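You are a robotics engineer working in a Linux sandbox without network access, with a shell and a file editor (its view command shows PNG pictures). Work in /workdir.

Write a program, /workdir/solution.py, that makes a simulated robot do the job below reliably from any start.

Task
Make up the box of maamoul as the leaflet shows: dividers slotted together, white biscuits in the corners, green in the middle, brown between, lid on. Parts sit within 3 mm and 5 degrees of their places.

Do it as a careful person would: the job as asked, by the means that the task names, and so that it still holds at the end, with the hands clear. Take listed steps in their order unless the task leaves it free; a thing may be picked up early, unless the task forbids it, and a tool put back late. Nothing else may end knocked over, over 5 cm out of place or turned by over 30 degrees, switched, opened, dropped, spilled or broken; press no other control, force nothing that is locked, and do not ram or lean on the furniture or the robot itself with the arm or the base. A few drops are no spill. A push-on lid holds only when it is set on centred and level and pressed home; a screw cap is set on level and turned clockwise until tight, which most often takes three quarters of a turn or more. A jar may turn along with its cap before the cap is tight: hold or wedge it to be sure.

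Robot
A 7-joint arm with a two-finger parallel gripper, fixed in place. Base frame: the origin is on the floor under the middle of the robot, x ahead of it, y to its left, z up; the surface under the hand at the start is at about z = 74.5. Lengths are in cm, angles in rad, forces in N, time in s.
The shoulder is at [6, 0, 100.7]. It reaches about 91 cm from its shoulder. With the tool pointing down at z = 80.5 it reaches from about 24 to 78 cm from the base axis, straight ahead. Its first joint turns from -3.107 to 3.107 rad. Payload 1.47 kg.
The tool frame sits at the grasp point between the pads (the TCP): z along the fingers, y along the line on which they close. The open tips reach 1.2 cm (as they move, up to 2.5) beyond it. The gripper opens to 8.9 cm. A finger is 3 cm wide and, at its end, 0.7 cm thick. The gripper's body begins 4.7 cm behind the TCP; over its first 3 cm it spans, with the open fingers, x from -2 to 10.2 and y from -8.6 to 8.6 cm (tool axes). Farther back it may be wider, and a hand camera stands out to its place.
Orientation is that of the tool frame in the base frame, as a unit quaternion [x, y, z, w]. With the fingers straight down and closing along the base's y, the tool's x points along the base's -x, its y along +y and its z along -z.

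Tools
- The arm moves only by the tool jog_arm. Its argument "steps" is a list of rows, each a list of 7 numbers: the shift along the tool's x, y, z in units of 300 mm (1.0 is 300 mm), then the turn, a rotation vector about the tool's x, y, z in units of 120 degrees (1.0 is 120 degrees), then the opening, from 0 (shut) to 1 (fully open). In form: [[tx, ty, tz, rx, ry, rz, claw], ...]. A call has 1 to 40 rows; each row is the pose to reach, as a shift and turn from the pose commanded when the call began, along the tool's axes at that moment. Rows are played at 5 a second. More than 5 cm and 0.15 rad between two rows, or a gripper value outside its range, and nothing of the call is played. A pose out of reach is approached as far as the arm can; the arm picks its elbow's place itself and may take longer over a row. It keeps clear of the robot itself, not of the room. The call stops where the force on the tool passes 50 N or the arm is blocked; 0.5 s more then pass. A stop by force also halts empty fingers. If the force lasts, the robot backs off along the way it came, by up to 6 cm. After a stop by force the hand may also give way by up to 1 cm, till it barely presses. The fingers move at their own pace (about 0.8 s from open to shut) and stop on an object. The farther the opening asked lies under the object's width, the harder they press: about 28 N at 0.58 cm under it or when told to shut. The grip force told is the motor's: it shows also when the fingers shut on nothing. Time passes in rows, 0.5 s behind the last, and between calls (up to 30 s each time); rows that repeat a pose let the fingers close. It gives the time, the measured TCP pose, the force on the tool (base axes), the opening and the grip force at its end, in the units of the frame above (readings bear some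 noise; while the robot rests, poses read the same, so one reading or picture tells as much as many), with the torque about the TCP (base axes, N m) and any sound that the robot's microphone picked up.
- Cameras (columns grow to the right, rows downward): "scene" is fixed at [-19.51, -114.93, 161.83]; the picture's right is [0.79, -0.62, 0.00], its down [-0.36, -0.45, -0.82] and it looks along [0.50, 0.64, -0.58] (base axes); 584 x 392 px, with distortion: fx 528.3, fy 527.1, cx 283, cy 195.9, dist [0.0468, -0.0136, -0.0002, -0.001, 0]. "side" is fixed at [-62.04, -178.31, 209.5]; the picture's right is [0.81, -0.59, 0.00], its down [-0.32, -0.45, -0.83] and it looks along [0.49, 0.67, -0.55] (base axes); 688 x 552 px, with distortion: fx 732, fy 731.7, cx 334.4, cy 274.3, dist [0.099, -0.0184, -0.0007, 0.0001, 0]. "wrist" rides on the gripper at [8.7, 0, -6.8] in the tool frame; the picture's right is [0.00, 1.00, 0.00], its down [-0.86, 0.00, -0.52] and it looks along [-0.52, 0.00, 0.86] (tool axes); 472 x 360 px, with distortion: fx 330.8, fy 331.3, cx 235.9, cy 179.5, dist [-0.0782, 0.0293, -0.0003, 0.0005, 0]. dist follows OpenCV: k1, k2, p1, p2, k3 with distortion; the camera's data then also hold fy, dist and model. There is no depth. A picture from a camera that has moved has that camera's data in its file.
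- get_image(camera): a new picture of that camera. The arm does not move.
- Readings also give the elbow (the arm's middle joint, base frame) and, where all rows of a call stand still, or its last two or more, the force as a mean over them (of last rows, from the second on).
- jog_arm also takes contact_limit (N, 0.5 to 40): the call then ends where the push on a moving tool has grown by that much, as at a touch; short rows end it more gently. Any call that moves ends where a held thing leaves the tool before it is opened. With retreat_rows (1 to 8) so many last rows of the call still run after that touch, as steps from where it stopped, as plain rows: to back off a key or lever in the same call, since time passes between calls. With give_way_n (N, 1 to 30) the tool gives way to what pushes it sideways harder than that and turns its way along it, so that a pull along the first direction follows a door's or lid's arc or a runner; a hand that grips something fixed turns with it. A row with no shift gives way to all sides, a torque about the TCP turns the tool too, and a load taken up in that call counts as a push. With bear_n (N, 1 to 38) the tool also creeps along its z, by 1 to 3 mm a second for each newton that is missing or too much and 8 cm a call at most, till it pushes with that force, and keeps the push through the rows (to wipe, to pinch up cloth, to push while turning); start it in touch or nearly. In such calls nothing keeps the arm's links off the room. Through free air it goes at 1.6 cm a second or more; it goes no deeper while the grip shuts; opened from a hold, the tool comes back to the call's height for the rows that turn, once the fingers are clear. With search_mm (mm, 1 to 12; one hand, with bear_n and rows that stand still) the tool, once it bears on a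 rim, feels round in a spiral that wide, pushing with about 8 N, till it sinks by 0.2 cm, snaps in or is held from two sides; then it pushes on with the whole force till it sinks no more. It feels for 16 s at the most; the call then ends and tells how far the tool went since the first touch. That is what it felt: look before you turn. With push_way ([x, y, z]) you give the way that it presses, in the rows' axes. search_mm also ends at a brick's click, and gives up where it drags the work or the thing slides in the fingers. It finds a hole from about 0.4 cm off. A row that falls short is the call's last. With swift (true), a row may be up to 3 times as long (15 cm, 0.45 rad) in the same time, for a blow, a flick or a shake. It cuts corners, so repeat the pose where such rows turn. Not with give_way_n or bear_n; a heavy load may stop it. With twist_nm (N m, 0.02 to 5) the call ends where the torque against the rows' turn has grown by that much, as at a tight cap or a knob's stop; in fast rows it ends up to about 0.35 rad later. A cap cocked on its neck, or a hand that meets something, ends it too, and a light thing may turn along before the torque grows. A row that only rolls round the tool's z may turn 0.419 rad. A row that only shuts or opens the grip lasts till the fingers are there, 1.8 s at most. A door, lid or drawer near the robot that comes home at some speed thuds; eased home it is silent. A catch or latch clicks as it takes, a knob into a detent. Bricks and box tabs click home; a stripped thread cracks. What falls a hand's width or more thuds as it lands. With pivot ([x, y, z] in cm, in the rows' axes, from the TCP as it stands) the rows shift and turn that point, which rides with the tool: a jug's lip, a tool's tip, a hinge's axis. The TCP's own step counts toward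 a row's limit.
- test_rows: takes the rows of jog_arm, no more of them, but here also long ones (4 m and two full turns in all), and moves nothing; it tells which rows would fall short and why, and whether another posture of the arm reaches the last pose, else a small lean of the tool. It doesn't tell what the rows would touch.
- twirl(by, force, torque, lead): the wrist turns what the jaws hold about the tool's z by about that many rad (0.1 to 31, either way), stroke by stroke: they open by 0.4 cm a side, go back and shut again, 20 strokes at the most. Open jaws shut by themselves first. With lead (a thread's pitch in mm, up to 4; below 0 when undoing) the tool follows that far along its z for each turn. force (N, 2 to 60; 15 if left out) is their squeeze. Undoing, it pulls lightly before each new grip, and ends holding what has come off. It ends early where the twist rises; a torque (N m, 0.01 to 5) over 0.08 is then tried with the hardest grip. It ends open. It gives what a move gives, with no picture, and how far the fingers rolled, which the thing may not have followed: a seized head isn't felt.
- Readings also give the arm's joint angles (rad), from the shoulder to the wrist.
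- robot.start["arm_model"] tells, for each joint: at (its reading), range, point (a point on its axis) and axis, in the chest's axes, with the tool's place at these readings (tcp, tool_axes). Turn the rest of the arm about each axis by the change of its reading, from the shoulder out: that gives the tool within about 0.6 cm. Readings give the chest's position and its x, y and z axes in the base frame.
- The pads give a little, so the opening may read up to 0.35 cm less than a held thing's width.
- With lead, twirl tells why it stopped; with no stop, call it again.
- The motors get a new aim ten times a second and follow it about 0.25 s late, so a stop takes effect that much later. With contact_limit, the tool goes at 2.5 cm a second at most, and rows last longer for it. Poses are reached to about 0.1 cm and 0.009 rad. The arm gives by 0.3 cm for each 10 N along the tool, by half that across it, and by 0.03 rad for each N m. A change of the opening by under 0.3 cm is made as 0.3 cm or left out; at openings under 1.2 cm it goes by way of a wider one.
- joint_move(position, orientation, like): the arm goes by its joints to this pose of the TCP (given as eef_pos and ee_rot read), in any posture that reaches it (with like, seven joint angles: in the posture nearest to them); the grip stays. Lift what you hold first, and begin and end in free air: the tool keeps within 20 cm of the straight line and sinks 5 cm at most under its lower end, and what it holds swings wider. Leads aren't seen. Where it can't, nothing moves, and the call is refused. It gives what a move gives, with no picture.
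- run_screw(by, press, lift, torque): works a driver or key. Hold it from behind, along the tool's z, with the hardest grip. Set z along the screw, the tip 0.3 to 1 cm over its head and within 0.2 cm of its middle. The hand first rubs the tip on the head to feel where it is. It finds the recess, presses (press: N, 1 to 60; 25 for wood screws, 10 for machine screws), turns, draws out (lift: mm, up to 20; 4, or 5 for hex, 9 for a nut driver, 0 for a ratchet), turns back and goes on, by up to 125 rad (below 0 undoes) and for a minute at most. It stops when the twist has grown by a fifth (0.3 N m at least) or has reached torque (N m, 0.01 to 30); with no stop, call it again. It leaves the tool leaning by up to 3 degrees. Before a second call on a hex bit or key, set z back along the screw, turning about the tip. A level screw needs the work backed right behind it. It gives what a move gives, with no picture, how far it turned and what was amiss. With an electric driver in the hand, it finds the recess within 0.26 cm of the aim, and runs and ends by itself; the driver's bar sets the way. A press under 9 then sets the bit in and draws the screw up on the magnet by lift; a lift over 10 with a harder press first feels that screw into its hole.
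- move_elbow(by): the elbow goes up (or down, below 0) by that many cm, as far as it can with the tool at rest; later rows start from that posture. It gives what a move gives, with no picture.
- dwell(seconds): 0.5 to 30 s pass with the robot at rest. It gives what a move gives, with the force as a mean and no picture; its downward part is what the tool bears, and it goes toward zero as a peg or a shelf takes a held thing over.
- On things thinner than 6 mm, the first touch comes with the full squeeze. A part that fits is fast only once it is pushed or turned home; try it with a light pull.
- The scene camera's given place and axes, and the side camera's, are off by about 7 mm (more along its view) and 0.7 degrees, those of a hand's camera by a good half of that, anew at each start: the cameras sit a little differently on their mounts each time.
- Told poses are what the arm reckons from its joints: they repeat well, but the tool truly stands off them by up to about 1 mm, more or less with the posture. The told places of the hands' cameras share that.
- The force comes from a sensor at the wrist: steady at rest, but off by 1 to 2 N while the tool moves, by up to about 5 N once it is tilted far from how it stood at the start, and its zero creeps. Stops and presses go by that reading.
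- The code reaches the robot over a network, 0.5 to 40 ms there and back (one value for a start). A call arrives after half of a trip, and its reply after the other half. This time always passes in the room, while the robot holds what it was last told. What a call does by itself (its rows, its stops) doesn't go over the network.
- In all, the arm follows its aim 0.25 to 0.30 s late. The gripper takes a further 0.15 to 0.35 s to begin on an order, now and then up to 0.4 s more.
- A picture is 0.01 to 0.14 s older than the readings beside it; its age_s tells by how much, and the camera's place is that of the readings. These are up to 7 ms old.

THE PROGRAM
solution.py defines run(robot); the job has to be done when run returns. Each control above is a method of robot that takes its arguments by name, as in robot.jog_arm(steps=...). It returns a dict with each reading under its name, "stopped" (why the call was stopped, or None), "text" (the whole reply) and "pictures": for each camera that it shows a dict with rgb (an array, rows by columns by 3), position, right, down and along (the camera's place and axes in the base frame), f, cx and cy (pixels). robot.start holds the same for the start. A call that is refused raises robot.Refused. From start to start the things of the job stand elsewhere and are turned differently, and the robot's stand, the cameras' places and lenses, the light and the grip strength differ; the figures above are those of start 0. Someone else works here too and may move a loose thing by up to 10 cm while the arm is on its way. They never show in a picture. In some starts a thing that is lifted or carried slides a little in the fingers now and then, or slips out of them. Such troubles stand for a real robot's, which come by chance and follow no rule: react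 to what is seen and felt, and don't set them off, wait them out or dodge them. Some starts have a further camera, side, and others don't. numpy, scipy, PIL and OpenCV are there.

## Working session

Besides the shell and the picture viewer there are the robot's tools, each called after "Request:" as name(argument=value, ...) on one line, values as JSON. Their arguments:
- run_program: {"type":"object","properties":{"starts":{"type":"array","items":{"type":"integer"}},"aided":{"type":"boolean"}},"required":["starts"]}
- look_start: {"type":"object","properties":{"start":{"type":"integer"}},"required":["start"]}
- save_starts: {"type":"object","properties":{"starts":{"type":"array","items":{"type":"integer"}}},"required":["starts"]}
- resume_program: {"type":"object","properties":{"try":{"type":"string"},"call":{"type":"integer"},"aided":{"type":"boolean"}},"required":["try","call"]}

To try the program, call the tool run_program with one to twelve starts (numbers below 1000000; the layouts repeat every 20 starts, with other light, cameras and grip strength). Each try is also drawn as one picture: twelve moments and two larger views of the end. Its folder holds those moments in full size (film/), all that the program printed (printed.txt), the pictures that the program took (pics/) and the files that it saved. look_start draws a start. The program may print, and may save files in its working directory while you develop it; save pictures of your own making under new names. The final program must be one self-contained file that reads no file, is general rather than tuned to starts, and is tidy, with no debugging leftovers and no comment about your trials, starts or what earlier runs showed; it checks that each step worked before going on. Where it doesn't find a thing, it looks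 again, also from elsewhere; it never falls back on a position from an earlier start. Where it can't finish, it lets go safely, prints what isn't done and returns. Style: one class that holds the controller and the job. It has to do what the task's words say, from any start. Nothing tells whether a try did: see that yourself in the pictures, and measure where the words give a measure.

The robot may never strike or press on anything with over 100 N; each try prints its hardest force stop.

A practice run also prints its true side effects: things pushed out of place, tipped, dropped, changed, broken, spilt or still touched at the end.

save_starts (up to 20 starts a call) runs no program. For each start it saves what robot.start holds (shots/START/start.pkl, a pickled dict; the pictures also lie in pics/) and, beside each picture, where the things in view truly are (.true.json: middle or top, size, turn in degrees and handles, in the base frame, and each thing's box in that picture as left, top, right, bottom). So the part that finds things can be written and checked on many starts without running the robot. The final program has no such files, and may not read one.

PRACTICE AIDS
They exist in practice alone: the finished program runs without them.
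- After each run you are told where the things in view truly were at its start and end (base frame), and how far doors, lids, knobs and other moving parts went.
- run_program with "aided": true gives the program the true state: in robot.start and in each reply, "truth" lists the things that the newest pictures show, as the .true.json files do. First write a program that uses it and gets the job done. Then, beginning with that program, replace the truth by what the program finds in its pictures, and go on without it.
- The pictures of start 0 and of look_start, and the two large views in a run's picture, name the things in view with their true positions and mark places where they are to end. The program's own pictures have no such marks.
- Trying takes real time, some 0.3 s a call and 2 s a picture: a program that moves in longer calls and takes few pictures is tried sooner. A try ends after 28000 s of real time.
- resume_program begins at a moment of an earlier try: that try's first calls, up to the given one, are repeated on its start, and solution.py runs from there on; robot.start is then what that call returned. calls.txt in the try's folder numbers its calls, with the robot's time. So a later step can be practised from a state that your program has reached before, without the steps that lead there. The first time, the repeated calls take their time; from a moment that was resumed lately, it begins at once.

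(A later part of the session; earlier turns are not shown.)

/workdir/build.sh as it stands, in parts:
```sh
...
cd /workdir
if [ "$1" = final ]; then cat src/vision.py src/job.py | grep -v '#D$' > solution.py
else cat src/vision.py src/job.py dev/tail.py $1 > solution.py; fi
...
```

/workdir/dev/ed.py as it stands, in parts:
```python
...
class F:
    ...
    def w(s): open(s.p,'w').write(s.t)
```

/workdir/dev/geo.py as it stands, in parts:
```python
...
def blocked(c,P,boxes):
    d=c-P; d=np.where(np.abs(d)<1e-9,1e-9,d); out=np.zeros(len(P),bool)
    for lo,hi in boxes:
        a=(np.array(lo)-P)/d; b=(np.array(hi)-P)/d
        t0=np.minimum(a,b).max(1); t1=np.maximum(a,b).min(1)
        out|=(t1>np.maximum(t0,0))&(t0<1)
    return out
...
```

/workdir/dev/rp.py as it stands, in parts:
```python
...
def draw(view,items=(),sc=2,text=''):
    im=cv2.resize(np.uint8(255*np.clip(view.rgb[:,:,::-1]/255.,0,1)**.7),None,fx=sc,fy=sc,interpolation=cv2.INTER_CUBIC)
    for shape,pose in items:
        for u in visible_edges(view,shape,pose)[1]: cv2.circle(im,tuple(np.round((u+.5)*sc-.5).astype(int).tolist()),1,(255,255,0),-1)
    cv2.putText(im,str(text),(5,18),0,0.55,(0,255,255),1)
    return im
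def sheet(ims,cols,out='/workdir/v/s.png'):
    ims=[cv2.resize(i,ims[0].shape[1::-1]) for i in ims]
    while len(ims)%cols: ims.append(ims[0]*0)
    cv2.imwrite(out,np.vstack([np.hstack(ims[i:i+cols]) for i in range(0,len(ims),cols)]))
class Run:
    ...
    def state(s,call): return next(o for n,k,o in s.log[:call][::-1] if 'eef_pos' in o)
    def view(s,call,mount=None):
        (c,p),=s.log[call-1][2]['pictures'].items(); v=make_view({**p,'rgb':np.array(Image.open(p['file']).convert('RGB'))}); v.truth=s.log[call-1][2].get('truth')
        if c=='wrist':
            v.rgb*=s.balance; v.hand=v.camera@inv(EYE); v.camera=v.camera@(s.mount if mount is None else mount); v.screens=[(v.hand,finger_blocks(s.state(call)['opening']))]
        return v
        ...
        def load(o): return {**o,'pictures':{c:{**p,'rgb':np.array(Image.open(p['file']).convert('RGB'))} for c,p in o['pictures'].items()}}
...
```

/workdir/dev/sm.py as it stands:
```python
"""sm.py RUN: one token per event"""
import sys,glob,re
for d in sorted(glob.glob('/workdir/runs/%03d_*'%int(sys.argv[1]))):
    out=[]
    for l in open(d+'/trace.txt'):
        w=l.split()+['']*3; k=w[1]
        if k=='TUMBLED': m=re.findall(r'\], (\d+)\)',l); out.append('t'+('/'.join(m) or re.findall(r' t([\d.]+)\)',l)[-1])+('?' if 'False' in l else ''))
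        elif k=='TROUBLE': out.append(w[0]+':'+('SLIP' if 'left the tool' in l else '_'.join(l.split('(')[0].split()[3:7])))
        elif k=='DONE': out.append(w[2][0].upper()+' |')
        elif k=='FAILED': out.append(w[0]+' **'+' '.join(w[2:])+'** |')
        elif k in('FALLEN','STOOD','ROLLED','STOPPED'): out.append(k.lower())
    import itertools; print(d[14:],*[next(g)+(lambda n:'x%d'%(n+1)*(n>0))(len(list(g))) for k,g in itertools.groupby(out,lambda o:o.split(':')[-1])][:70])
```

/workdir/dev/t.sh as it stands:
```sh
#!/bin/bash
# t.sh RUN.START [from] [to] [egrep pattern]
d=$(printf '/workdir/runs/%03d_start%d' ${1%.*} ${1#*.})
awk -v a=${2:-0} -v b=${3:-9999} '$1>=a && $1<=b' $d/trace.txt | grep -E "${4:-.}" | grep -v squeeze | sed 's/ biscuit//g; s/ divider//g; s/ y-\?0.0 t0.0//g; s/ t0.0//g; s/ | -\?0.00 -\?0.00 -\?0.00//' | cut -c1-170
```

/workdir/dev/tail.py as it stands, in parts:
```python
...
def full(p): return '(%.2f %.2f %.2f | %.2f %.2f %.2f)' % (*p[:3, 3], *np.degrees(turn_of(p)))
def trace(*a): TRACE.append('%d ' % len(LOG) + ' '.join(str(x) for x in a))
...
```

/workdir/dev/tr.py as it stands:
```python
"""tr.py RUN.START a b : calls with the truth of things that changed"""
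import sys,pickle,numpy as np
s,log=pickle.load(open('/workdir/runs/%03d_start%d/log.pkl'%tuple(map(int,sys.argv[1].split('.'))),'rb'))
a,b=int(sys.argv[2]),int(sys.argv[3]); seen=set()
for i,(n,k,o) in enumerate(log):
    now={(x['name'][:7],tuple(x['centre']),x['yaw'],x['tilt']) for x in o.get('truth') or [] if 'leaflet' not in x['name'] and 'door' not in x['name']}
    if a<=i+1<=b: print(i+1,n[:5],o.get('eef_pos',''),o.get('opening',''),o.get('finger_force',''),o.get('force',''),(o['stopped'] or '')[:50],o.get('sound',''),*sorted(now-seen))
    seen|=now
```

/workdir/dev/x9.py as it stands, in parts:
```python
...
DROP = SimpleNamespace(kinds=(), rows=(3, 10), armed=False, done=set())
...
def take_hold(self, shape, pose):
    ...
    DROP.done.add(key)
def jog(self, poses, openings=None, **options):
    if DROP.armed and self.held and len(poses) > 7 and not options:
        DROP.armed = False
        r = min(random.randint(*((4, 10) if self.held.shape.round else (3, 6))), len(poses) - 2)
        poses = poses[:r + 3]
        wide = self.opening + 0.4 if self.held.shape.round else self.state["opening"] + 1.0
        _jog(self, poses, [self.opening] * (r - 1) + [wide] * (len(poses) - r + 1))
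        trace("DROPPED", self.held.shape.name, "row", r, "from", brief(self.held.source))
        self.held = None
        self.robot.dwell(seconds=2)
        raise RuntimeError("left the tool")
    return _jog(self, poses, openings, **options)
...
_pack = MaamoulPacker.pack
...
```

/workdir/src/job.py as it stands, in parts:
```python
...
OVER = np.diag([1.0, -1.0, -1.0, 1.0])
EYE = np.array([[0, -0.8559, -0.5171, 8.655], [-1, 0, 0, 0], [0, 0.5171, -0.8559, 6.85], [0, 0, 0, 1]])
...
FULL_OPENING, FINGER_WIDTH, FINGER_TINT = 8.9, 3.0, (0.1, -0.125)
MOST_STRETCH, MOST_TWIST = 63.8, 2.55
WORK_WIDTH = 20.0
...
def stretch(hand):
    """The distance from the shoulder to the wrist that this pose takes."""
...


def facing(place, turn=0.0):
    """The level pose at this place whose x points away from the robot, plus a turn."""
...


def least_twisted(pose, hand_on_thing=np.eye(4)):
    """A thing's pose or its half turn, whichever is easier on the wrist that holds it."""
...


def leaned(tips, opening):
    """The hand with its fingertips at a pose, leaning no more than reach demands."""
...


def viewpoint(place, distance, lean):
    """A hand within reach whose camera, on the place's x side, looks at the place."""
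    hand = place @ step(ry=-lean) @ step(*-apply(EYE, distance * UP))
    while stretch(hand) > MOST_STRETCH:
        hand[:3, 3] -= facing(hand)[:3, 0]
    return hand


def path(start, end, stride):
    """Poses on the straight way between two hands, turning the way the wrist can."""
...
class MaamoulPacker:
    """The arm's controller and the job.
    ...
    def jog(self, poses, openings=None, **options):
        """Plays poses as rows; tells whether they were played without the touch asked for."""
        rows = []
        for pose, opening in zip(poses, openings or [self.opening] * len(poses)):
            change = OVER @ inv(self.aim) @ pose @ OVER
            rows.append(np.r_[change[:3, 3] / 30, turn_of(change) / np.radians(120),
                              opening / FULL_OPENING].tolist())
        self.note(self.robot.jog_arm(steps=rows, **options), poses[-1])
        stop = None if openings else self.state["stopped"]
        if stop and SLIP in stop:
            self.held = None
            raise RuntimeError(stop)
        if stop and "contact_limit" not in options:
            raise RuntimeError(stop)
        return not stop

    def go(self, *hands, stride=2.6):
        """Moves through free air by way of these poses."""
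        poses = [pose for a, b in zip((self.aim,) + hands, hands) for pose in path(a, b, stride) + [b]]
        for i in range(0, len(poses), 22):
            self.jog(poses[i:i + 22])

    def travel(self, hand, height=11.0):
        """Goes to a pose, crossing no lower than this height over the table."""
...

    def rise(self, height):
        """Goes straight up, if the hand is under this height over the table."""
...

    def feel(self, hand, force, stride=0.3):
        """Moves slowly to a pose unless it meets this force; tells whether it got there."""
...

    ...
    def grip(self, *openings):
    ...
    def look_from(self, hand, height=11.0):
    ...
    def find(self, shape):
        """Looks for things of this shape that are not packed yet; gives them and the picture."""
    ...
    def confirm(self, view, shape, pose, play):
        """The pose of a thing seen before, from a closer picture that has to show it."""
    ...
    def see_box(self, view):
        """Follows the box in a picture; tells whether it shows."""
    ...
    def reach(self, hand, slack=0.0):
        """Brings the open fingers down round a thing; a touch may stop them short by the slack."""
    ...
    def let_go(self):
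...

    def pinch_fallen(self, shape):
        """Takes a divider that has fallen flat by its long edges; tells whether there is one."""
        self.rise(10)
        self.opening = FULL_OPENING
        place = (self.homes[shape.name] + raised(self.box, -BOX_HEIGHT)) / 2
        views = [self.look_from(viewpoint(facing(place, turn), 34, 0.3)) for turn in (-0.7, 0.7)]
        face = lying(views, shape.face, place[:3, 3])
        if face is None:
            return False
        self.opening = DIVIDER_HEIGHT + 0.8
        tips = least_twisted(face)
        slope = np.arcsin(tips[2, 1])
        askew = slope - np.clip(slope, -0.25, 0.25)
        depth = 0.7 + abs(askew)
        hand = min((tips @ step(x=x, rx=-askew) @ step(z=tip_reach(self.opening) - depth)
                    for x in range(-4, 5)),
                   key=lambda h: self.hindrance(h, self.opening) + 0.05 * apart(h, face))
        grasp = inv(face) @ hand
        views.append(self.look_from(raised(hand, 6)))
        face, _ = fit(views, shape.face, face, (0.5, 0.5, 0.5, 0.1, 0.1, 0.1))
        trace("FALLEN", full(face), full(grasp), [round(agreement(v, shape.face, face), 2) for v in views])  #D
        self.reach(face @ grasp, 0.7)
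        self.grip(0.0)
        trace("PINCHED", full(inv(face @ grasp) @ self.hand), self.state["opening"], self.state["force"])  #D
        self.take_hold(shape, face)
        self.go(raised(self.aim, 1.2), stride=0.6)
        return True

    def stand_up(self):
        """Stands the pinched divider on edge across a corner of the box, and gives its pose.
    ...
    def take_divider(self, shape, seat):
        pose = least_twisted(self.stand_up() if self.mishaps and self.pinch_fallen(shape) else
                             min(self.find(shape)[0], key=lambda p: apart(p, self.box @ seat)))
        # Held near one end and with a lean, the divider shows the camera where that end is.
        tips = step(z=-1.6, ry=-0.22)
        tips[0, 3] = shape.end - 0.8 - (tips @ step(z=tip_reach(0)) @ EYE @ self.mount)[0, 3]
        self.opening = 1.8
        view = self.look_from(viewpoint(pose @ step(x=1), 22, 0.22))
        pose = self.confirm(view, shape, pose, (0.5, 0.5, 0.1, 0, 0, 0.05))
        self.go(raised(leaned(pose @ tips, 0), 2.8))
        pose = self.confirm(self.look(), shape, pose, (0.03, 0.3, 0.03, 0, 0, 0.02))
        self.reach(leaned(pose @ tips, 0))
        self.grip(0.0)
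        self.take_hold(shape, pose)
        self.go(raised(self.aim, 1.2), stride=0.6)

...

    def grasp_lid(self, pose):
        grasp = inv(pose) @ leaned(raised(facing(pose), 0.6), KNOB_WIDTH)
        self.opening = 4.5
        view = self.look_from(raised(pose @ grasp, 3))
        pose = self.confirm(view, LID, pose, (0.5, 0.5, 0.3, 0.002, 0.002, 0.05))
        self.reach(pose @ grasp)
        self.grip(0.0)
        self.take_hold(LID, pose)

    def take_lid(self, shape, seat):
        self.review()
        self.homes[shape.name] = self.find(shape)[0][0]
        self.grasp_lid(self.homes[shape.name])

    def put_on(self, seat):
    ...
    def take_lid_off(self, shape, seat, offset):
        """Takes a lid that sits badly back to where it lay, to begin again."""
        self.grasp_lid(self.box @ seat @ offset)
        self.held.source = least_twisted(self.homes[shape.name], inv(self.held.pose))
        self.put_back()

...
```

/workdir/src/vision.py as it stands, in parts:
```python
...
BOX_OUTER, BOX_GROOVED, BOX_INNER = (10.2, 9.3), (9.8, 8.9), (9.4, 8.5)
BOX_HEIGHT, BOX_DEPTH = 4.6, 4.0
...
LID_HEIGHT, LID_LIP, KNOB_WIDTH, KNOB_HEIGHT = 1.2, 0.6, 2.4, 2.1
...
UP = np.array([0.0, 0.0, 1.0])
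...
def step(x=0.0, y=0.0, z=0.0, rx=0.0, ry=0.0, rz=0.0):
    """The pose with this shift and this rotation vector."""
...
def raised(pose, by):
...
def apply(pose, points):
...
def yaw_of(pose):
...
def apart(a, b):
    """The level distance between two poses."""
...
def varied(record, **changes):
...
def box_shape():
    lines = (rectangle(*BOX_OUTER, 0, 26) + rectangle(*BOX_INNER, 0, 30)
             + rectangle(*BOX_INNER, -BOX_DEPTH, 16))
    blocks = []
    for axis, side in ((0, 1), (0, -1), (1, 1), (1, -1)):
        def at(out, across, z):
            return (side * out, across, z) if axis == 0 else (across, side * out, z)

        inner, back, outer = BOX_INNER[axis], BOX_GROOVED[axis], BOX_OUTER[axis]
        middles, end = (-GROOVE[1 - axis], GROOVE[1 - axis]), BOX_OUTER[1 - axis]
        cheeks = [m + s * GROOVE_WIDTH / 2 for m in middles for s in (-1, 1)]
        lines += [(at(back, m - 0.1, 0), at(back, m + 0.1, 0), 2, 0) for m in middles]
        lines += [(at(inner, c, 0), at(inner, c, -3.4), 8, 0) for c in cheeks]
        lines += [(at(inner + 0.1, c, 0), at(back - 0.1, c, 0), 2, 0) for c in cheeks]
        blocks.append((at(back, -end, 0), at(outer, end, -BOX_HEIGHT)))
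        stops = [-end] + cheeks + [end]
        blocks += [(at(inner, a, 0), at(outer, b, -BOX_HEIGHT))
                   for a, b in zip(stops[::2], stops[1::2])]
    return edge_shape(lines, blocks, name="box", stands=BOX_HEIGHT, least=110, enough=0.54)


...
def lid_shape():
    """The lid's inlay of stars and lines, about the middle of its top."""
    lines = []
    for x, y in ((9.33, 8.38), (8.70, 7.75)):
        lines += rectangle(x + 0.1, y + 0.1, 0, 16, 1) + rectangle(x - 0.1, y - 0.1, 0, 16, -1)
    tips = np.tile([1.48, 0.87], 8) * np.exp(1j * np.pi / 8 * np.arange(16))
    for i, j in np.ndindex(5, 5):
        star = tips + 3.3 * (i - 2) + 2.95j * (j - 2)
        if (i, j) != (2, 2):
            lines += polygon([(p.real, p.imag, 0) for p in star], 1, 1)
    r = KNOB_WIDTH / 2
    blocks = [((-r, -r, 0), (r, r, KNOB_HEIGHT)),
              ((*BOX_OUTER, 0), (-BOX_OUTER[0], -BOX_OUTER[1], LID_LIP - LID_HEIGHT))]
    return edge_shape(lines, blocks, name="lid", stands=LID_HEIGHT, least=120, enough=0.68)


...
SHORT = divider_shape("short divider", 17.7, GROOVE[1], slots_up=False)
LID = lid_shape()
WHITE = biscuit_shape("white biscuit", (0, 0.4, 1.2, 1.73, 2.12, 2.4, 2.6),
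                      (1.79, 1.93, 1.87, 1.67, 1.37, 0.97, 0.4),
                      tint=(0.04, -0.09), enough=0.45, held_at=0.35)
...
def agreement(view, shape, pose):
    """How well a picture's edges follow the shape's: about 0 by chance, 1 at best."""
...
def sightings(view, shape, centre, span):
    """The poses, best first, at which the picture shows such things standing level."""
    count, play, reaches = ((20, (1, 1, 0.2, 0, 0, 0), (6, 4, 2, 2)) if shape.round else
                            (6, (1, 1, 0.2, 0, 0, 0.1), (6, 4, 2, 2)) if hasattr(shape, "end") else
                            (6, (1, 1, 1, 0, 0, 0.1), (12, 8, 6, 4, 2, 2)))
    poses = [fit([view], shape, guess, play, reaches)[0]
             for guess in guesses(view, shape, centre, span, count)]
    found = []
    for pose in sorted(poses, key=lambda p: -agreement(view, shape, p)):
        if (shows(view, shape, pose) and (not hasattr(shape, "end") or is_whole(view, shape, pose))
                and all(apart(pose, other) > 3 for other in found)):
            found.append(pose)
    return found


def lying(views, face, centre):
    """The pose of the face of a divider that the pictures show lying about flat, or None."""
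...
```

```bash
cd /workdir && python3 - <<'E'
exec(open('/workdir/dev/rp.py').read().split("if __name")[0])
s,log=pickle.load(open('runs/027_start10/log.pkl','rb'))
def H(o):
    h=step(*o['eef_pos']); h[:3,:3]=Rotation.from_quat(o['ee_rot']).as_matrix(); return h
for c in (339,445,804,837):
    n,k,o=log[c-1]; prev=next(x[2] for x in log[:c-1][::-1] if 'eef_pos' in x[2]); r=np.array(k['steps'])
    want=H(prev)@step(*r[-1,:3]*30,*r[-1,3:6]*np.radians(120))
    print(c,len(r),full(inv(want)@H(o)),round(stretch(want@OVER),1),o['joint angles'],o['stopped'],np.round(np.diff(r,axis=0)[-1,:6]*([30]*3+[2.094]*3),3), round(o['time']-prev['time'],1))
print(o['text'][:700])
E
grep -c farther runs/01[789]*/trace.txt | grep -v ':0'
```

```text
339 22 (-1.58 0.85 0.54 | 13.29 0.06 41.85) 63.6 [1.077, 1.203, -0.091, 0.469, 0.082, 1.772, -0.01] None [0. 0. 0. 0. 0. 0.] 3.8
445 22 (-1.40 -1.37 -1.73 | -1.55 -11.18 -77.43) 62.9 [1.377, 1.244, 0.112, 0.405, -0.237, 1.531, -1.25] None [0.486 0.    1.572 0.    0.    0.   ] 5.7
804 22 (-0.76 2.69 -5.76 | -8.07 14.88 -51.47) 61.9 [1.171, 1.124, 0.08, 0.49, -0.058, 1.527, 1.381] None [0. 0. 0. 0. 0. 0.] 3.6
837 22 (-0.70 2.78 -5.71 | -8.02 14.51 -51.78) 62.1 [1.189, 1.211, 0.0, 0.325, 0.023, 1.609, 1.358] None [0. 0. 0. 0. 0. 0.] 3.7
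time: 1640.9
eef_pos: [31.86, 65.86, 90.28]
ee_rot: [0.996, -0.084, -0.01, -0.001]
force: [0.2, 0.1, -0.5]
wrist_torque: [-0.04, 0.03, -0.02]
opening: 8.89
finger_force: 0.1
joint angles: [1.189, 1.211, 0.0, 0.325, 0.023, 1.609, 1.358]
elbow: [16.91, 27.21, 106.11]
out of reach, approached as far as the arm can: row 14 (row 14: the arm is stretched; short by 0.5 cm and 0.07 rad)
joints allow a turn about the tool's z of: [1.745, -4.538]
chest position: [0.01, 0.0, 100.69]
chest axes: [[1.0, 0.0, 0.0], [0.0, 1.0, 0.0], [0.0, 0.0, 1.0]]
stops so far: 1, the hardest at 50 N
```

```bash
cd /workdir && cat > dev/oor.py <<'E'
exec(open('/workdir/dev/rp.py').read().split("if __name")[0])
def H(o):
    h=step(*o['eef_pos']); h[:3,:3]=Rotation.from_quat(o['ee_rot']).as_matrix(); return h
for d in sorted(sum((glob.glob('/workdir/runs/%03d_*'%int(r)) for r in sys.argv[1:]),[])):
    s,log=pickle.load(open(d+'/log.pkl','rb')); prev=s; out=[]; top=0
    for i,(n,k,o) in enumerate(log):
        if n=='jog_arm':
            P=[H(prev)@step(*np.multiply(r[:3],30),*np.multiply(r[3:6],2.0944))@OVER for r in k['steps']]
            m=re.search(r'as far as the arm can: rows? (\d+).*?: (.*?);',o['text'])
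            if m: out.append(f"{i+1}:{m[1]}/{len(P)} {m[2][-16:]} {stretch(P[int(m[1])-1]):.1f} max{max(map(stretch,P)):.1f} end{stretch(P[-1]):.1f}")
            elif not o['stopped']: top=max(top,max(map(stretch,P)))
        if 'eef_pos' in o: prev=o
    if out or top>64: print(d[14:],'ok up to %.1f'%top,len(out),list({x.split(':')[1][:5]:x for x in out}.values())[:5])
E
python3 dev/oor.py 14 15 17 18 22 26 27
```

```text
017_start11 ok up to 64.1 0 []
027_start10 ok up to 65.2 31 ['842:15/22 arm is stretched 65.4 max65.4 end62.0', '683:10/22 arm is stretched 65.2 max65.5 end62.7', '629:11/22 arm is stretched 65.3 max65.4 end62.7', '867:14/22 arm is stretched 65.3 max65.3 end62.0', '897:8/17 arm is stretched 65.5 max65.6 end63.3']
```

```bash
cd /workdir && bash dev/t.sh 27.0 106 150 'FALLEN|PINCH|STOOD|confirm|TROUB' ; bash dev/t.sh 27.0 190 215 'FALLEN|STOOD|confirm|TROUB'; bash dev/t.sh 27.0 961 970 'lid'; python3 - <<'E'
exec(open('/workdir/dev/rp.py').read().split("if __name")[0])
ims=[]
for r,c in (('27.0',126),('27.0',967),('27.3',38),('27.7',142),('27.12',66),('27.15',141)):
    R=Run(r); c=max(p for p in R.pics if p<=c); ims.append(draw(R.view(c),(),.8,f'{r} {c}'))
sheet(ims,3)
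E
```

```text
106 TROUBLE left the tool (48.63 -32.16 84.10 y-3.3 t12.4) [-0.2, -0.4, 0.6]
114 FALLEN (47.11 -39.46 75.94 | 21.06 -1.43 -7.66) (0.00 0.18 1.52 | -6.82 -0.00 0.00) [0.78, 0.93, 0.81]
116 PINCHED (0.21 0.28 1.43 | -0.20 -0.43 0.05) 0.84 [-2.1, 3.7, 15.6]
122 STOOD (0.08 -0.21 1.16 | 0.30 0.08 0.28) 0.31 [0.7, -0.2, 0.8]
126 confirm short (52.84 -28.33 81.81 y45.1) -0.09
126 TROUBLE the short is not where it was (53.62 -27.60 94.18 y45.2 t12.7) [-0.2, -0.1, 0.4]
135 FALLEN (52.61 -27.99 79.64 | 2.79 1.16 45.38) (0.00 0.00 1.65) [0.94, 0.95, 0.94]
137 PINCHED (0.03 0.14 0.03 | 0.51 -0.06 0.30) 2.59 [0.2, 0.1, 0.4]
147 STOOD (0.01 0.12 -0.79 | 0.30 0.22 0.21) 0.36 [0.2, -0.5, 0.5]
195 STOOD (0.07 -0.30 1.03 | 0.25 -0.04 -0.09) 0.41 [0.2, -0.2, 1.1]
199 confirm short (53.10 -28.52 81.81 y45.2) 0.49
199 TROUBLE the short is not where it was (53.98 -27.70 94.13 y45.1 t12.5) [0.1, -0.1, 0.7]
208 FALLEN (52.40 -27.64 79.70 | 3.82 1.51 45.24) (0.00 -0.00 1.65) [0.92, 0.94, 0.94]
961 PRINT Trouble with a lid: left the tool
963 seated lid (-0.04 0.22 0.74 | 0.22 1.51 -0.06) 0.03
967 found lid [('(44.80 -53.63 76.85 y4.4)', 0.82)]
969 confirm lid (44.81 -53.61 76.88 y4.3 t0.2) 0.38
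969 TROUBLE the lid is not where it was (44.84 -53.60 82.83 y-54.0) [0.0, -0.6, 0.7]
969 PRINT Trouble with a lid: the lid is not where it was
```

View /workdir/v/s.png

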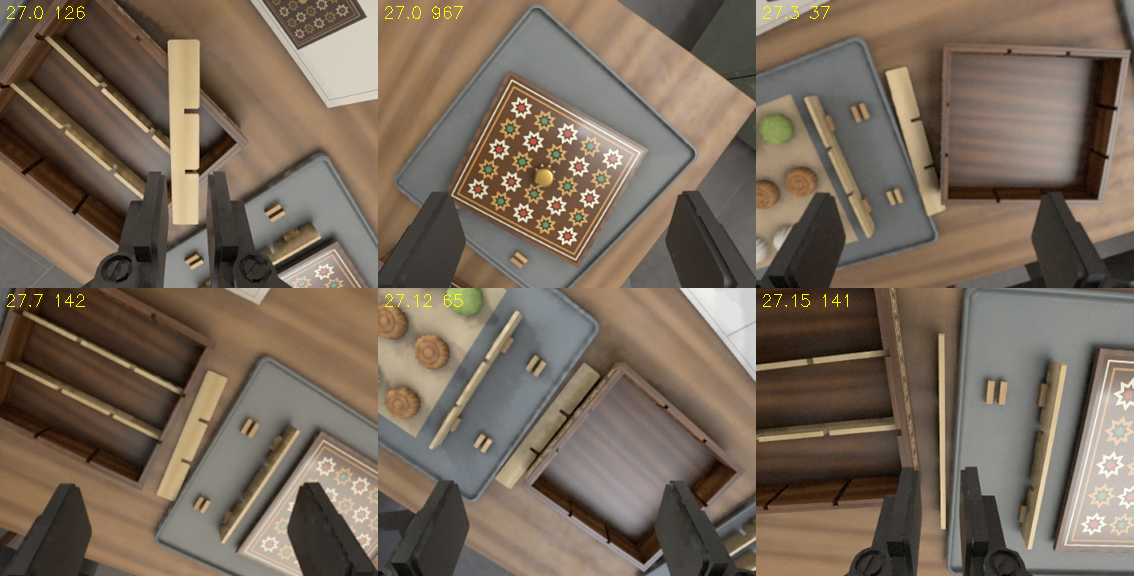

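```bash
cd /workdir && python3 - <<'E'
import sys,re; sys.path.insert(0,'dev')
from ed import F
v=F('src/vision.py')
v.r('name="box", stands=BOX_HEIGHT, least=110','name="box", stands=BOX_HEIGHT, sway=0, least=110')
v.r('name="lid", stands=LID_HEIGHT, least=120','name="lid", stands=LID_HEIGHT, sway=0.002, least=120')
v.r('LID = lid_shape()\n','LID = lid_shape()\nTILTED_LID = varied(LID, sway=0.1)\n')
v.r('(6, (1, 1, 1, 0, 0, 0.1), (12, 8, 6, 4, 2, 2)))','(6, (1, 1, 1, shape.sway, shape.sway, 0.1), (12, 8, 6, 4, 2, 2)))')
v.w()
j=F('src/job.py')
j.d('viewpoint','''
def within_reach(hand, limit=MOST_STRETCH):
    """The pose, drawn toward the robot as far as the arm's length demands."""
    while stretch(hand) > limit:
        hand = step(*-0.2 * facing(hand)[:3, 0]) @ hand
    return hand


def viewpoint(place, distance, lean):
    """A hand within reach whose camera, on the place's x side, looks at the place."""
    return within_reach(place @ step(ry=-lean) @ step(*-apply(EYE, distance * UP)))
''')
j.r('''        poses = [pose for a, b in zip((self.aim,) + hands, hands) for pose in path(a, b, stride) + [b]]
''','''        poses = [within_reach(pose, FULL_STRETCH) for a, b in zip((self.aim,) + hands, hands)
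                 for pose in path(a, b, stride) + [b]]
''')
j.r('MOST_STRETCH, MOST_TWIST = 63.8, 2.55','MOST_STRETCH, FULL_STRETCH = 63.8, 64.6')
j.r('''            raise RuntimeError(stop)
        return not stop
''','''            raise RuntimeError(stop)
        if not self.state["stopped"] and norm((self.hand - poses[-1])[:3, 3]) > 2:
            raise RuntimeError("the arm does not reach there")
        return not stop
''')
j.r('''    def pinch_fallen(self, shape):''','''    def make_room(self, hand):
        """Eases the box and a tray apart with the fingers, if this hand was stopped between them."""
        x, y, _ = (inv(self.box) @ hand)[:3, 3]
        if 0 < abs(x) - BOX_OUTER[0] < 5:
            x = np.copysign(max(abs(x), BOX_OUTER[0] + 2.5), x)
            hand = leaned(least_twisted(self.box @ step(x, y, -BOX_HEIGHT, rz=np.pi / 2)), 0)
            self.rise(8)
            self.opening = 0.0
            self.travel(raised(hand, BOX_HEIGHT + 0.5))
            self.feel(hand, 3, stride=0.2)
            self.go(raised(self.aim, 0.2))
            self.grip(*np.linspace(0.6, 4.2, 7))
            trace("SPREAD", full(inv(hand) @ self.hand), self.state["opening"], self.state["force"])  #D
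            self.grip(3.0)

    def pinch_fallen(self, shape):''')
j.r('''        self.take_hold(shape, face)
''','''        self.take_hold(shape, face @ step(rx=-askew * np.sign(grasp[0, 0])))
        if self.state["opening"] < 2:
            self.let_go()
            raise RuntimeError("the fallen divider has turned in the fingers")
''')
j.r('''        face = lying(views, shape.face, place[:3, 3])
''','''        self.see_box(views[1])
        face = lying(views, shape.face, place[:3, 3])
''')
j.r('''        pose = least_twisted(self.stand_up() if self.mishaps and self.pinch_fallen(shape) else
                             min(self.find(shape)[0], key=lambda p: apart(p, self.box @ seat)))
''','''        if self.blocked:
            self.make_room(self.blocked[-1])
        if (self.mishaps or shape.name in self.upset) and self.pinch_fallen(shape):
            pose = least_twisted(self.stand_up())
        else:
            pose = least_twisted(min(self.find(shape)[0], key=lambda p: apart(p, self.box @ seat)))
''')
j.d('grasp_lid','''
    def grasp_lid(self, shape, pose):
        level = step(*pose[:3, 3], rz=yaw_of(pose))
        grasp = inv(level) @ leaned(raised(facing(level), 0.6), KNOB_WIDTH)
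        self.opening = 4.5
        view = self.look_from(pose @ raised(grasp, 3))
        pose = self.confirm(view, shape, pose, (0.5, 0.5, 0.3, shape.sway, shape.sway, 0.05))
        self.reach(pose @ grasp)
        self.grip(0.0)
        self.take_hold(shape, pose)
''')
j.r('''        self.homes[shape.name] = self.find(shape)[0][0]
        self.grasp_lid(self.homes[shape.name])
''','''        lid = TILTED_LID if shape.name in self.upset else shape
        self.homes[lid.name] = self.find(lid)[0][0]
        self.grasp_lid(lid, self.homes[lid.name])
''')
j.r('self.grasp_lid(self.box @ seat @ offset)','self.grasp_lid(TILTED_LID, self.box @ seat @ offset)')
j.w()
E
grep -n MOST_TWIST src/*.py
cp dev/x9.py dev/x10.py; cat >> dev/x10.py <<'E'
def pack(self, shape, seat, **k):
    if shape.round: return
    if shape is LID:
        self.review = lambda: None; self.packed = self.packed[:4]
        for self.skipped in range(3):
            if self.skipped: DROP.kinds = (); self.take_lid_off(shape, seat, step()); DROP.done.clear()
            DROP.kinds = (LID, TILTED_LID); _pack(self, shape, seat); trace("DONE", "Xlid")
        return
    _pack(self, shape, seat, **k); trace("DONE", shape.name)
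MaamoulPacker.pack = pack
E
sed -i 's/else (3, 6))/else (4, 7) if self.held.shape.thin else (4, 10))/' dev/x10.py
sed -i "s/'ROLLED','STOPPED'/'ROLLED','STOPPED','SPREAD'/" dev/sm.py
./build.sh dev/x10.py
```

```text
1361 solution.py
```

Request:
run_program(starts=[3,7,12,15], aided=true)

```text
start 3: the program ran to its end; ended at 842 s after 403 calls; force stops 1, the hardest at 50 N; side effects: none; picture: runs/028_start3/film.png
truly, at the start (base frame, cm): inlaid box middle [47.4, 6.6, 76.8], turned -109.0 degrees; long divider middle [49.5, 30.2, 76.3], turned 0.0 degrees; short divider middle [45.9, -12.9, 76.3], turned 5.0 degrees; long divider middle [49.5, 25.4, 76.3], turned 0.0 degrees; short divider middle [46.3, -17.5, 76.3], turned 5.0 degrees; walnut maamoul middle [42.0, 48.4, 76.3], turned -90.0 degrees; walnut maamoul middle [42.0, 42.4, 76.3], turned -53.0 degrees; walnut maamoul middle [49.5, 48.4, 76.3], turned -16.0 degrees; walnut maamoul middle [57.0, 48.4, 76.3], turned 21.0 degrees; date maamoul middle [42.0, 36.4, 76.0], turned -90.0 degrees; date maamoul middle [49.5, 42.4, 76.0], turned -53.0 degrees; date maamoul middle [49.5, 36.4, 76.0], turned -16.0 degrees; date maamoul middle [57.0, 42.4, 76.0], turned 21.0 degrees; pistachio maamoul middle [57.0, 36.4, 76.1], turned -90.0 degrees; inlaid box lid middle [47.4, -30.0, 76.6], turned 5.0 degrees; divider tray middle [47.0, -25.0, 75.1], turned -85.0 degrees
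truly, at the end (base frame, cm): inlaid box middle [48.8, 6.3, 76.8], turned -108.0 degrees; long divider middle [46.0, 7.2, 76.4], turned -108.0 degrees; short divider middle [47.8, 3.3, 76.4], turned 163.0 degrees; long divider middle [51.6, 5.5, 76.4], turned 72.0 degrees; short divider middle [49.8, 9.4, 76.4], turned -18.0 degrees; walnut maamoul middle [42.0, 48.4, 76.3], turned -90.0 degrees; walnut maamoul middle [42.0, 42.4, 76.3], turned -53.0 degrees; walnut maamoul middle [49.5, 48.4, 76.3], turned -16.0 degrees; walnut maamoul middle [57.0, 48.4, 76.3], turned 21.0 degrees; date maamoul middle [42.0, 36.4, 76.0], turned -90.0 degrees; date maamoul middle [49.5, 42.4, 76.0], turned -53.0 degrees; date maamoul middle [49.5, 36.4, 76.0], turned -16.0 degrees; date maamoul middle [57.0, 42.4, 76.0], turned 21.0 degrees; pistachio maamoul middle [57.0, 36.4, 76.1], turned -90.0 degrees; inlaid box lid middle [47.9, -0.1, 80.7], turned 65.0 degrees; divider tray middle [46.9, -26.0, 75.1], turned -84.0 degrees

start 7: the program ran to its end; ended at 202 s after 93 calls; force stops 0; side effects: none; picture: runs/028_start7/film.png
truly, at the start (base frame, cm): inlaid box middle [52.3, -0.9, 76.8], turned -94.0 degrees; long divider middle [49.5, 20.2, 76.3], turned 0.0 degrees; short divider middle [47.6, -19.3, 76.3], turned -6.0 degrees; long divider middle [49.5, 15.4, 76.3], turned 0.0 degrees; short divider middle [47.2, -23.9, 76.3], turned -6.0 degrees; walnut maamoul middle [42.0, 38.4, 76.3], turned -90.0 degrees; walnut maamoul middle [42.0, 32.4, 76.3], turned -53.0 degrees; walnut maamoul middle [49.5, 38.4, 76.3], turned -16.0 degrees; walnut maamoul middle [57.0, 38.4, 76.3], turned 21.0 degrees; date maamoul middle [42.0, 26.4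, 76.0], turned -90.0 degrees; date maamoul middle [48.1, 32.6, 76.0], turned 1.0 degrees; date maamoul middle [49.5, 26.4, 76.0], turned -16.0 degrees; date maamoul middle [57.0, 32.4, 76.0], turned 21.0 degrees; pistachio maamoul middle [57.0, 26.4, 76.1], turned -90.0 degrees; inlaid box lid middle [45.9, -36.4, 76.6], turned -6.0 degrees; maamoul tray middle [49.5, 27.2, 75.1], turned -90.0 degrees
truly, at the end (base frame, cm): inlaid box middle [52.3, -0.9, 76.8], turned -94.0 degrees; long divider middle [50.0, 23.2, 76.3], turned 1.0 degrees; short divider middle [47.6, -19.3, 76.3], turned -6.0 degrees; long divider middle [51.5, 16.3, 75.6], turned 1.0 degrees; short divider middle [47.2, -23.9, 76.3], turned -6.0 degrees; walnut maamoul middle [42.2, 41.0, 76.3], turned -89.0 degrees; walnut maamoul middle [42.3, 35.0, 76.3], turned -52.0 degrees; walnut maamoul middle [49.7, 41.2, 76.3], turned -15.0 degrees; walnut maamoul middle [57.2, 41.2, 76.3], turned 22.0 degrees; date maamoul middle [42.4, 29.0, 76.0], turned -89.0 degrees; date maamoul middle [48.4, 35.3, 76.0], turned 2.0 degrees; date maamoul middle [49.9, 29.1, 76.0], turned -15.0 degrees; date maamoul middle [57.3, 35.2, 76.0], turned 22.0 degrees; pistachio maamoul middle [57.4, 29.3, 76.1], turned -89.0 degrees; inlaid box lid middle [45.9, -36.4, 76.6], turned -6.0 degrees; maamoul tray middle [49.9, 30.2, 75.1], turned -89.0 degrees

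start 12: the program ran to its end; ended at 194 s after 100 calls; force stops 0; side effects: none; picture: runs/028_start12/film.png
truly, at the start (base frame, cm): inlaid box middle [51.1, 27.4, 76.8], turned -47.0 degrees; long divider middle [33.4, 41.1, 76.3], turned 46.0 degrees; short divider middle [64.8, 13.2, 76.3], turned 31.0 degrees; long divider middle [36.9, 37.8, 76.3], turned 46.0 degrees; short divider middle [67.1, 9.3, 76.3], turned 31.0 degrees; walnut maamoul middle [15.2, 48.5, 76.3], turned -44.0 degrees; walnut maamoul middle [19.5, 44.3, 76.3], turned -7.0 degrees; walnut maamoul middle [20.4, 53.9, 76.3], turned 30.0 degrees; walnut maamoul middle [25.6, 59.2, 76.3], turned 67.0 degrees; date maamoul middle [23.7, 40.1, 76.0], turned -44.0 degrees; date maamoul middle [24.7, 49.7, 76.0], turned -7.0 degrees; date maamoul middle [29.0, 45.5, 76.0], turned 30.0 degrees; date maamoul middle [29.9, 55.0, 76.0], turned 67.0 degrees; pistachio maamoul middle [34.2, 50.8, 76.1], turned -44.0 degrees; inlaid box lid middle [73.6, -1.5, 76.6], turned 31.0 degrees; maamoul tray middle [28.4, 46.0, 75.1], turned -44.0 degrees
truly, at the end (base frame, cm): inlaid box middle [51.1, 27.3, 76.8], turned -47.0 degrees; long divider middle [53.3, 29.4, 76.4], turned -47.0 degrees; short divider middle [64.8, 13.2, 76.3], turned 31.0 degrees; long divider middle [41.1, 33.9, 74.7], turned 43.0 degrees; short divider middle [67.1, 9.3, 76.3], turned 31.0 degrees; walnut maamoul middle [15.2, 48.5, 76.3], turned -44.0 degrees; walnut maamoul middle [19.5, 44.3, 76.3], turned -7.0 degrees; walnut maamoul middle [20.4, 53.9, 76.3], turned 30.0 degrees; walnut maamoul middle [25.6, 59.2, 76.3], turned 67.0 degrees; date maamoul middle [23.7, 40.1, 76.0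], turned -44.0 degrees; date maamoul middle [24.7, 49.7, 76.0], turned -7.0 degrees; date maamoul middle [29.0, 45.5, 76.0], turned 30.0 degrees; date maamoul middle [29.9, 55.0, 76.0], turned 67.0 degrees; pistachio maamoul middle [34.2, 50.8, 76.1], turned -44.0 degrees; inlaid box lid middle [73.6, -1.5, 76.6], turned 31.0 degrees

start 15: the program ran to its end; ended at 718 s after 341 calls; force stops 0; side effects: none; picture: runs/028_start15/film.png
truly, at the start (base frame, cm): inlaid box middle [54.1, 29.1, 76.8], turned -38.0 degrees; long divider middle [34.5, 41.1, 76.3], turned 46.0 degrees; short divider middle [63.1, 13.3, 76.3], turned 44.0 degrees; long divider middle [38.0, 37.8, 76.3], turned 46.0 degrees; short divider middle [66.4, 10.0, 76.3], turned 44.0 degrees; walnut maamoul middle [16.2, 48.4, 76.3], turned -44.0 degrees; walnut maamoul middle [20.5, 44.2, 76.3], turned -7.0 degrees; walnut maamoul middle [21.4, 53.8, 76.3], turned 30.0 degrees; walnut maamoul middle [26.6, 59.2, 76.3], turned 67.0 degrees; date maamoul middle [24.9, 40.0, 76.0], turned -44.0 degrees; date maamoul middle [25.7, 49.6, 76.0], turned -7.0 degrees; date maamoul middle [30.1, 45.4, 76.0], turned 30.0 degrees; date maamoul middle [30.9, 55.0, 76.0], turned 67.0 degrees; pistachio maamoul middle [35.3, 50.8, 76.1], turned -44.0 degrees; inlaid box lid middle [75.1, 1.0, 76.6], turned 44.0 degrees; maamoul tray middle [29.5, 46.0, 75.1], turned -44.0 degrees
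truly, at the end (base frame, cm): inlaid box middle [55.8, 29.4, 76.8], turned -37.0 degrees; long divider middle [33.0, 42.7, 76.3], turned 45.0 degrees; short divider middle [63.1, 13.3, 76.3], turned 44.0 degrees; long divider middle [64.8, 30.1, 79.3], turned -88.0 degrees; short divider middle [66.4, 10.0, 76.3], turned 44.0 degrees; walnut maamoul middle [14.7, 50.0, 76.3], turned -45.0 degrees; walnut maamoul middle [18.9, 45.8, 76.3], turned -8.0 degrees; walnut maamoul middle [19.9, 55.3, 76.3], turned 29.0 degrees; walnut maamoul middle [25.2, 60.7, 76.3], turned 66.0 degrees; date maamoul middle [23.2, 41.5, 76.0], turned -45.0 degrees; date maamoul middle [24.2, 51.1, 76.0], turned -8.0 degrees; date maamoul middle [28.5, 46.9, 76.0], turned 29.0 degrees; date maamoul middle [29.5, 56.4, 76.0], turned 66.0 degrees; pistachio maamoul middle [33.7, 52.2, 76.1], turned -45.0 degrees; inlaid box lid middle [75.1, 1.0, 76.6], turned 44.0 degrees; maamoul tray middle [27.9, 47.5, 75.1], turned -45.0 degrees
```

```bash
cd /workdir && cp keep/solution_019.py solution.py; python3 dev/sm.py 28
```

```text
028_start12 32:SLIP L | stopped
028_start15 31:SLIP fallen 40:fingers_met_something_on spread fallen 55:fingers_met_something_on spread fallen 80:SLIP spread 167:divider_does_not_enter spread 252:divider_does_not_enter spread 335:divider_does_not_enter stopped
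028_start3 31:SLIP fallen stood L | 88:SLIP fallen 100:fallen_divider_has_turned fallen 110:fingers_missed_the_long fallen stood L | 164:SLIP fallen 173:fingers_met_something_on spread fallen stood S | 240:SLIP S | 276:SLIP X | 308:SLIP X | 353:SLIP stopped
028_start7 31:SLIP fallen 41:fingers_missed_the_long fallen 51:fingers_missed_the_long fallen 61:fingers_missed_the_long fallen 71:fingers_missed_the_long fallen 81:fingers_missed_the_long fallen 91:fingers_missed_the_long stopped
```

```bash
cd /workdir && bash dev/t.sh 28.7 31 62 'FALLEN|PINCH'; echo; bash dev/t.sh 28.15 31 100 'FALLEN|PINCH|SPREAD|REST|ROLL|STOOD|confirm|found|TROUB'; echo; bash dev/t.sh 28.3 88 112 'FALLEN|PINCH'; grep -B1 passed runs/028_start3/trace.txt | cut -c1-80; python3 - <<'E'
exec(open('/workdir/dev/rp.py').read().split("if __name")[0])
ims=[]
for r,c in (('28.7',37),('28.7',49),('28.12',38),('28.15',69),('28.15',100),('28.3',359)):
    R=Run(r); c=max(p for p in R.pics if p<=c); ims.append(draw(R.view(c),(),.8,f'{r} {c}'))
sheet(ims,3)
E
```

```text
39 FALLEN (50.45 13.34 75.90 | -0.40 24.72 178.25) (0.00 0.04 1.62 | 0.00 2.17 179.99) [0.84, 0.82, 0.9]
41 PINCHED (0.17 -0.24 0.86 | -0.18 0.02 0.05) 0.0 [-0.4, 0.3, 0.9]
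49 FALLEN (50.68 13.93 75.85 | 0.20 -24.29 -178.11) (0.00 0.03 1.63 | 0.00 1.83 179.99) [0.83, 0.84, 0.88]
51 PINCHED (0.21 -0.26 0.91 | -0.23 -0.10 -0.02) 0.0 [-1.0, 0.3, 2.4]
59 FALLEN (50.87 14.50 75.85 | 0.37 -24.42 -177.90) (-0.00 0.03 1.63 | 0.00 1.86 179.99) [0.83, 0.83, 0.89]
61 PINCHED (0.19 -0.18 0.82 | -0.14 -0.08 -0.22) 0.0 [-0.7, -0.1, 7.5]

31 TROUBLE left the tool (48.43 34.74 84.01 y3.8 t12.4) [0.4, 0.0, 0.0]
39 FALLEN (42.42 34.93 74.93 | 0.01 0.43 -133.44) (4.00 0.00 1.65 | 0.00 -0.00 180.00) [0.84, 0.95, 0.95]
40 TROUBLE the fingers met something on their way (39.72 32.00 80.78 y46.7 t0.7) [0.0, 0.1, 1.1]
46 SPREAD (0.05 0.05 0.60 | 0.00 0.00 -0.17) 4.17 [-0.1, 0.4, 0.2]
54 FALLEN (42.42 34.94 74.93 | -0.61 1.36 -133.37) (1.00 0.00 1.65 | -0.00 0.00 180.00) [0.93, 0.95, 0.96]
55 TROUBLE the fingers met something on their way (41.63 34.31 77.43 y46.8 t1.4) [-0.8, 1.0, 1.1]
61 SPREAD (0.02 -0.02 0.61 | 0.26 0.00 -0.14) 4.17 [0.2, 0.0, 0.6]
69 FALLEN (42.41 34.91 74.87 | -0.64 0.96 -133.35) (4.00 0.00 1.65 | 0.00 -0.00 180.00) [0.95, 0.95, 0.96]
71 PINCHED (-0.03 0.05 0.59 | 0.53 -0.03 0.13) 2.55 [-0.5, 0.5, 0.6]
75 RESTING (-0.03 0.05 -0.02 | -0.11 0.24 0.21) 2.55 [-0.4, 0.1, 0.9]
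76 ROLL 0.1 2.55 [-0.2, 0.3, 4.4] [-0.06, -0.02, 0.02]  [23.69, 15.41, 118.99]
77 ROLL 0.2 2.55 [-2.8, -1.6, 11.4] [-0.17, 0.16, 0.15]  [22.2, 15.5, 120.31]
78 ROLL 0.3 2.55 [-6.2, -3.9, 20.9] [-0.3, 0.33, -0.09]  [20.99, 15.6, 121.19]
79 ROLL 0.4 0.1 [-6.2, -3.0, 27.1] [-0.17, -0.04, -0.13]  [19.9, 16.4, 121.29]
80 TROUBLE stopped in row 4: the held thing left the tool; the commanded pose is now the measured one (61.69 33.27 81.52 y-81.5 t23.4) [0.4, 0.6, 3.3]
89 SPREAD (-0.05 -0.05 0.20 | -0.05 -0.10 -0.03) 4.2 [0.4, -1.2, -0.1]
97 found long [('(32.92 42.53 77.50 y45.2)', 0.9)]
99 confirm long (32.92 42.53 77.57 y45.2) 0.96

96 FALLEN (49.16 27.03 75.94 | -1.37 -7.51 -177.00) (0.00 0.00 1.65 | 0.00 0.00 180.00) [0.85, 0.88, 0.81]
98 PINCHED (0.07 0.00 0.41 | -0.19 -0.10 0.37) 0.4 [-1.0, 0.0, 4.1]
108 FALLEN (49.18 28.04 75.96 | 15.99 0.42 2.65) (-0.00 0.10 1.58 | -3.45 -0.00 -0.00) [0.91, 0.92, 0.88]
110 PINCHED (-0.15 -0.06 0.42 | -0.14 0.25 0.07) 0.0 [-0.6, 0.3, 2.5]
195 ROLL 0.2 2.59 [-6.4, -0.5, 18.1] [0.0, 0.23, -0.04]  [17.8, 5.81, 127.4]
196 ROLL 0.3 2.52 [-0.4, 0.0, 0.2] [0.07, -0.06, 0.0] stopped in row 1: the forc
```

View /workdir/v/s.png

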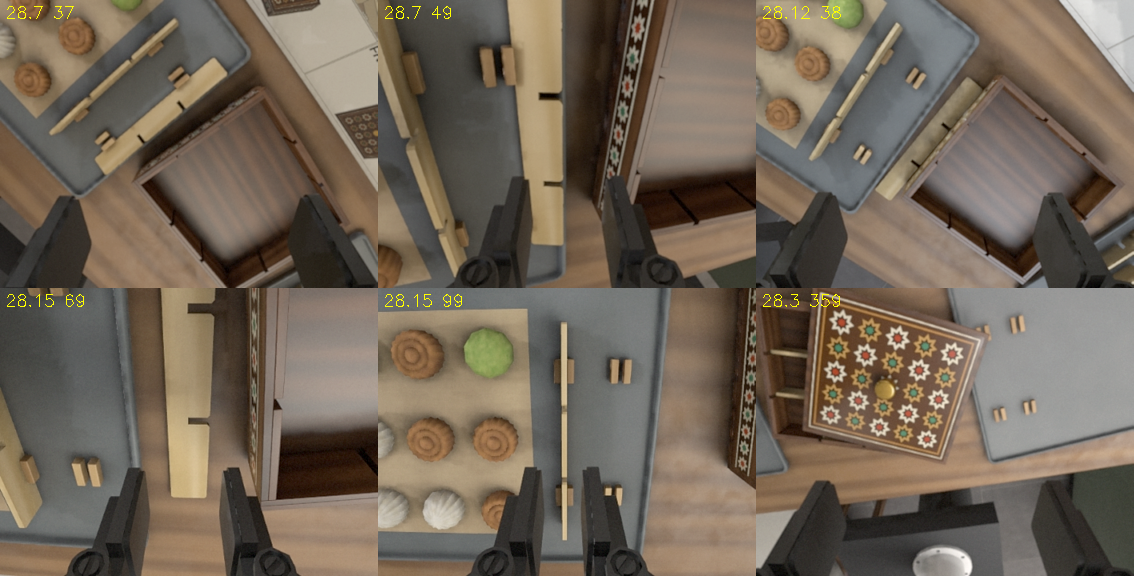

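```bash
cd /workdir && python3 dev/tr.py 28.7 40 41 | cut -c1-130; python3 dev/tr.py 28.15 70 71 | cut -c1-130; python3 dev/tr.py 28.3 97 98 | cut -c1-130;  python3 dev/tr.py 28.3 109 110 | cut -c1-130; for r in 027_start7 028_start3 027_start15; do grep -E 'FALLEN|PINCHED|STOOD' runs/$r/trace.txt | grep -B2 STOOD | grep -v '^--' | awk '/FALLEN/{printf "%s z%s x%s ",$1,$5,$10} /PINCHED/{printf "high %s ",$5} /STOOD/{print "stood",$5}'; done; python3 - <<'E'
exec(open('/workdir/dev/rp.py').read().split("if __name")[0])
for r in ('28.3','27.0'):
    R=Run(r)
    for c in [int(m[1]) for m in re.finditer(r'(\d+) found lid',R.trace)][-3:]+([359] if r=='28.3' else []):
        c=max(p for p in R.pics if p<=c); v=R.view(c); eye,al=v.camera[:3,3],v.camera[:3,2]; out=[]
        for h in (76.3,77.8,78.5,80.3):
            d=(h-eye[2])/al[2]; out.append([(round(p[2,3],1),round(agreement(v,LID,p),2)) for p in sightings(v,TILTED_LID,eye+d*al,24+d)][:1])
        print(r,c,out)
E
```

```text
40 jog_a [50.43, 13.78, 77.94] 3.44 0.0 [0.2, 0.3, 0.6] stopped in row 25: the force on the tool changed b 
41 jog_a [50.62, 13.79, 78.36] 0.0 21.3 [-0.4, 0.3, 0.9] stopped in row 1: the held thing left the tool; th  ('date ma', (42.1, 27
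70 jog_a [39.62, 31.96, 77.13] 3.36 0.0 [-0.6, 0.5, 0.4] stopped in row 24: the force on the tool changed b 
71 jog_a [39.61, 31.96, 77.13] 2.55 27.9 [-0.5, 0.5, 0.6]   ('long di', (42.3, 35.0, 74.7), 47.0, 90)
97 jog_a [49.19, 27.16, 77.77] 3.35 0.1 [-0.6, -0.3, 0.7] stopped in row 24: the force on the tool changed b  ('long di', (49.2, 2
98 jog_a [49.26, 27.25, 78.03] 0.4 25.6 [-1.0, 0.0, 4.1]   ('long di', (49.2, 27.1, 76.3), 3.0, 5)
109 jog_a [49.16, 27.68, 77.96] 3.38 0.2 [-0.5, -0.1, 1.9] stopped in row 24: the force on the tool changed b  ('long di', (49.2, 
110 jog_a [49.05, 27.58, 77.95] 0.0 21.7 [-0.6, 0.3, 2.5] stopped in row 1: the held thing left the tool; th  ('long di', (49.4, 2
39 z76.01 x(0.00 high 0.36 stood -1.26
92 z76.31 x(0.00 high 0.03 stood -1.33
40 z78.16 x(0.00 high 0.03 stood -1.72
118 z75.49 x(0.00 high 0.51 stood -1.23
187 z75.02 x(-4.00 high 0.38 stood 0.02
86 z75.37 x(0.00 high 0.53 stood -0.41
28.3 302 [[(78.0, 0.97)], [(78.0, 0.97)], [(78.0, 0.97)], [(78.0, 0.97)]]
28.3 323 [[(79.4, 0.97)], [(79.4, 0.97)], [(79.4, 0.97)], [(79.5, 0.97)]]
28.3 347 [[(79.5, 0.95)], [(79.5, 0.95)], [(79.5, 0.95)], [(79.5, 0.95)]]
28.3 359 [[], [], [], [(80.3, 0.98)]]
27.0 991 [[(76.7, 0.99)], [(76.7, 0.99)], [(76.7, 0.98)], []]
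27.0 999 [[(76.7, 0.99)], [(76.7, 0.99)], [(76.7, 0.99)], []]
27.0 1007 [[(76.7, 0.99)], [(76.7, 0.99)], [(76.7, 0.99)], []]
```

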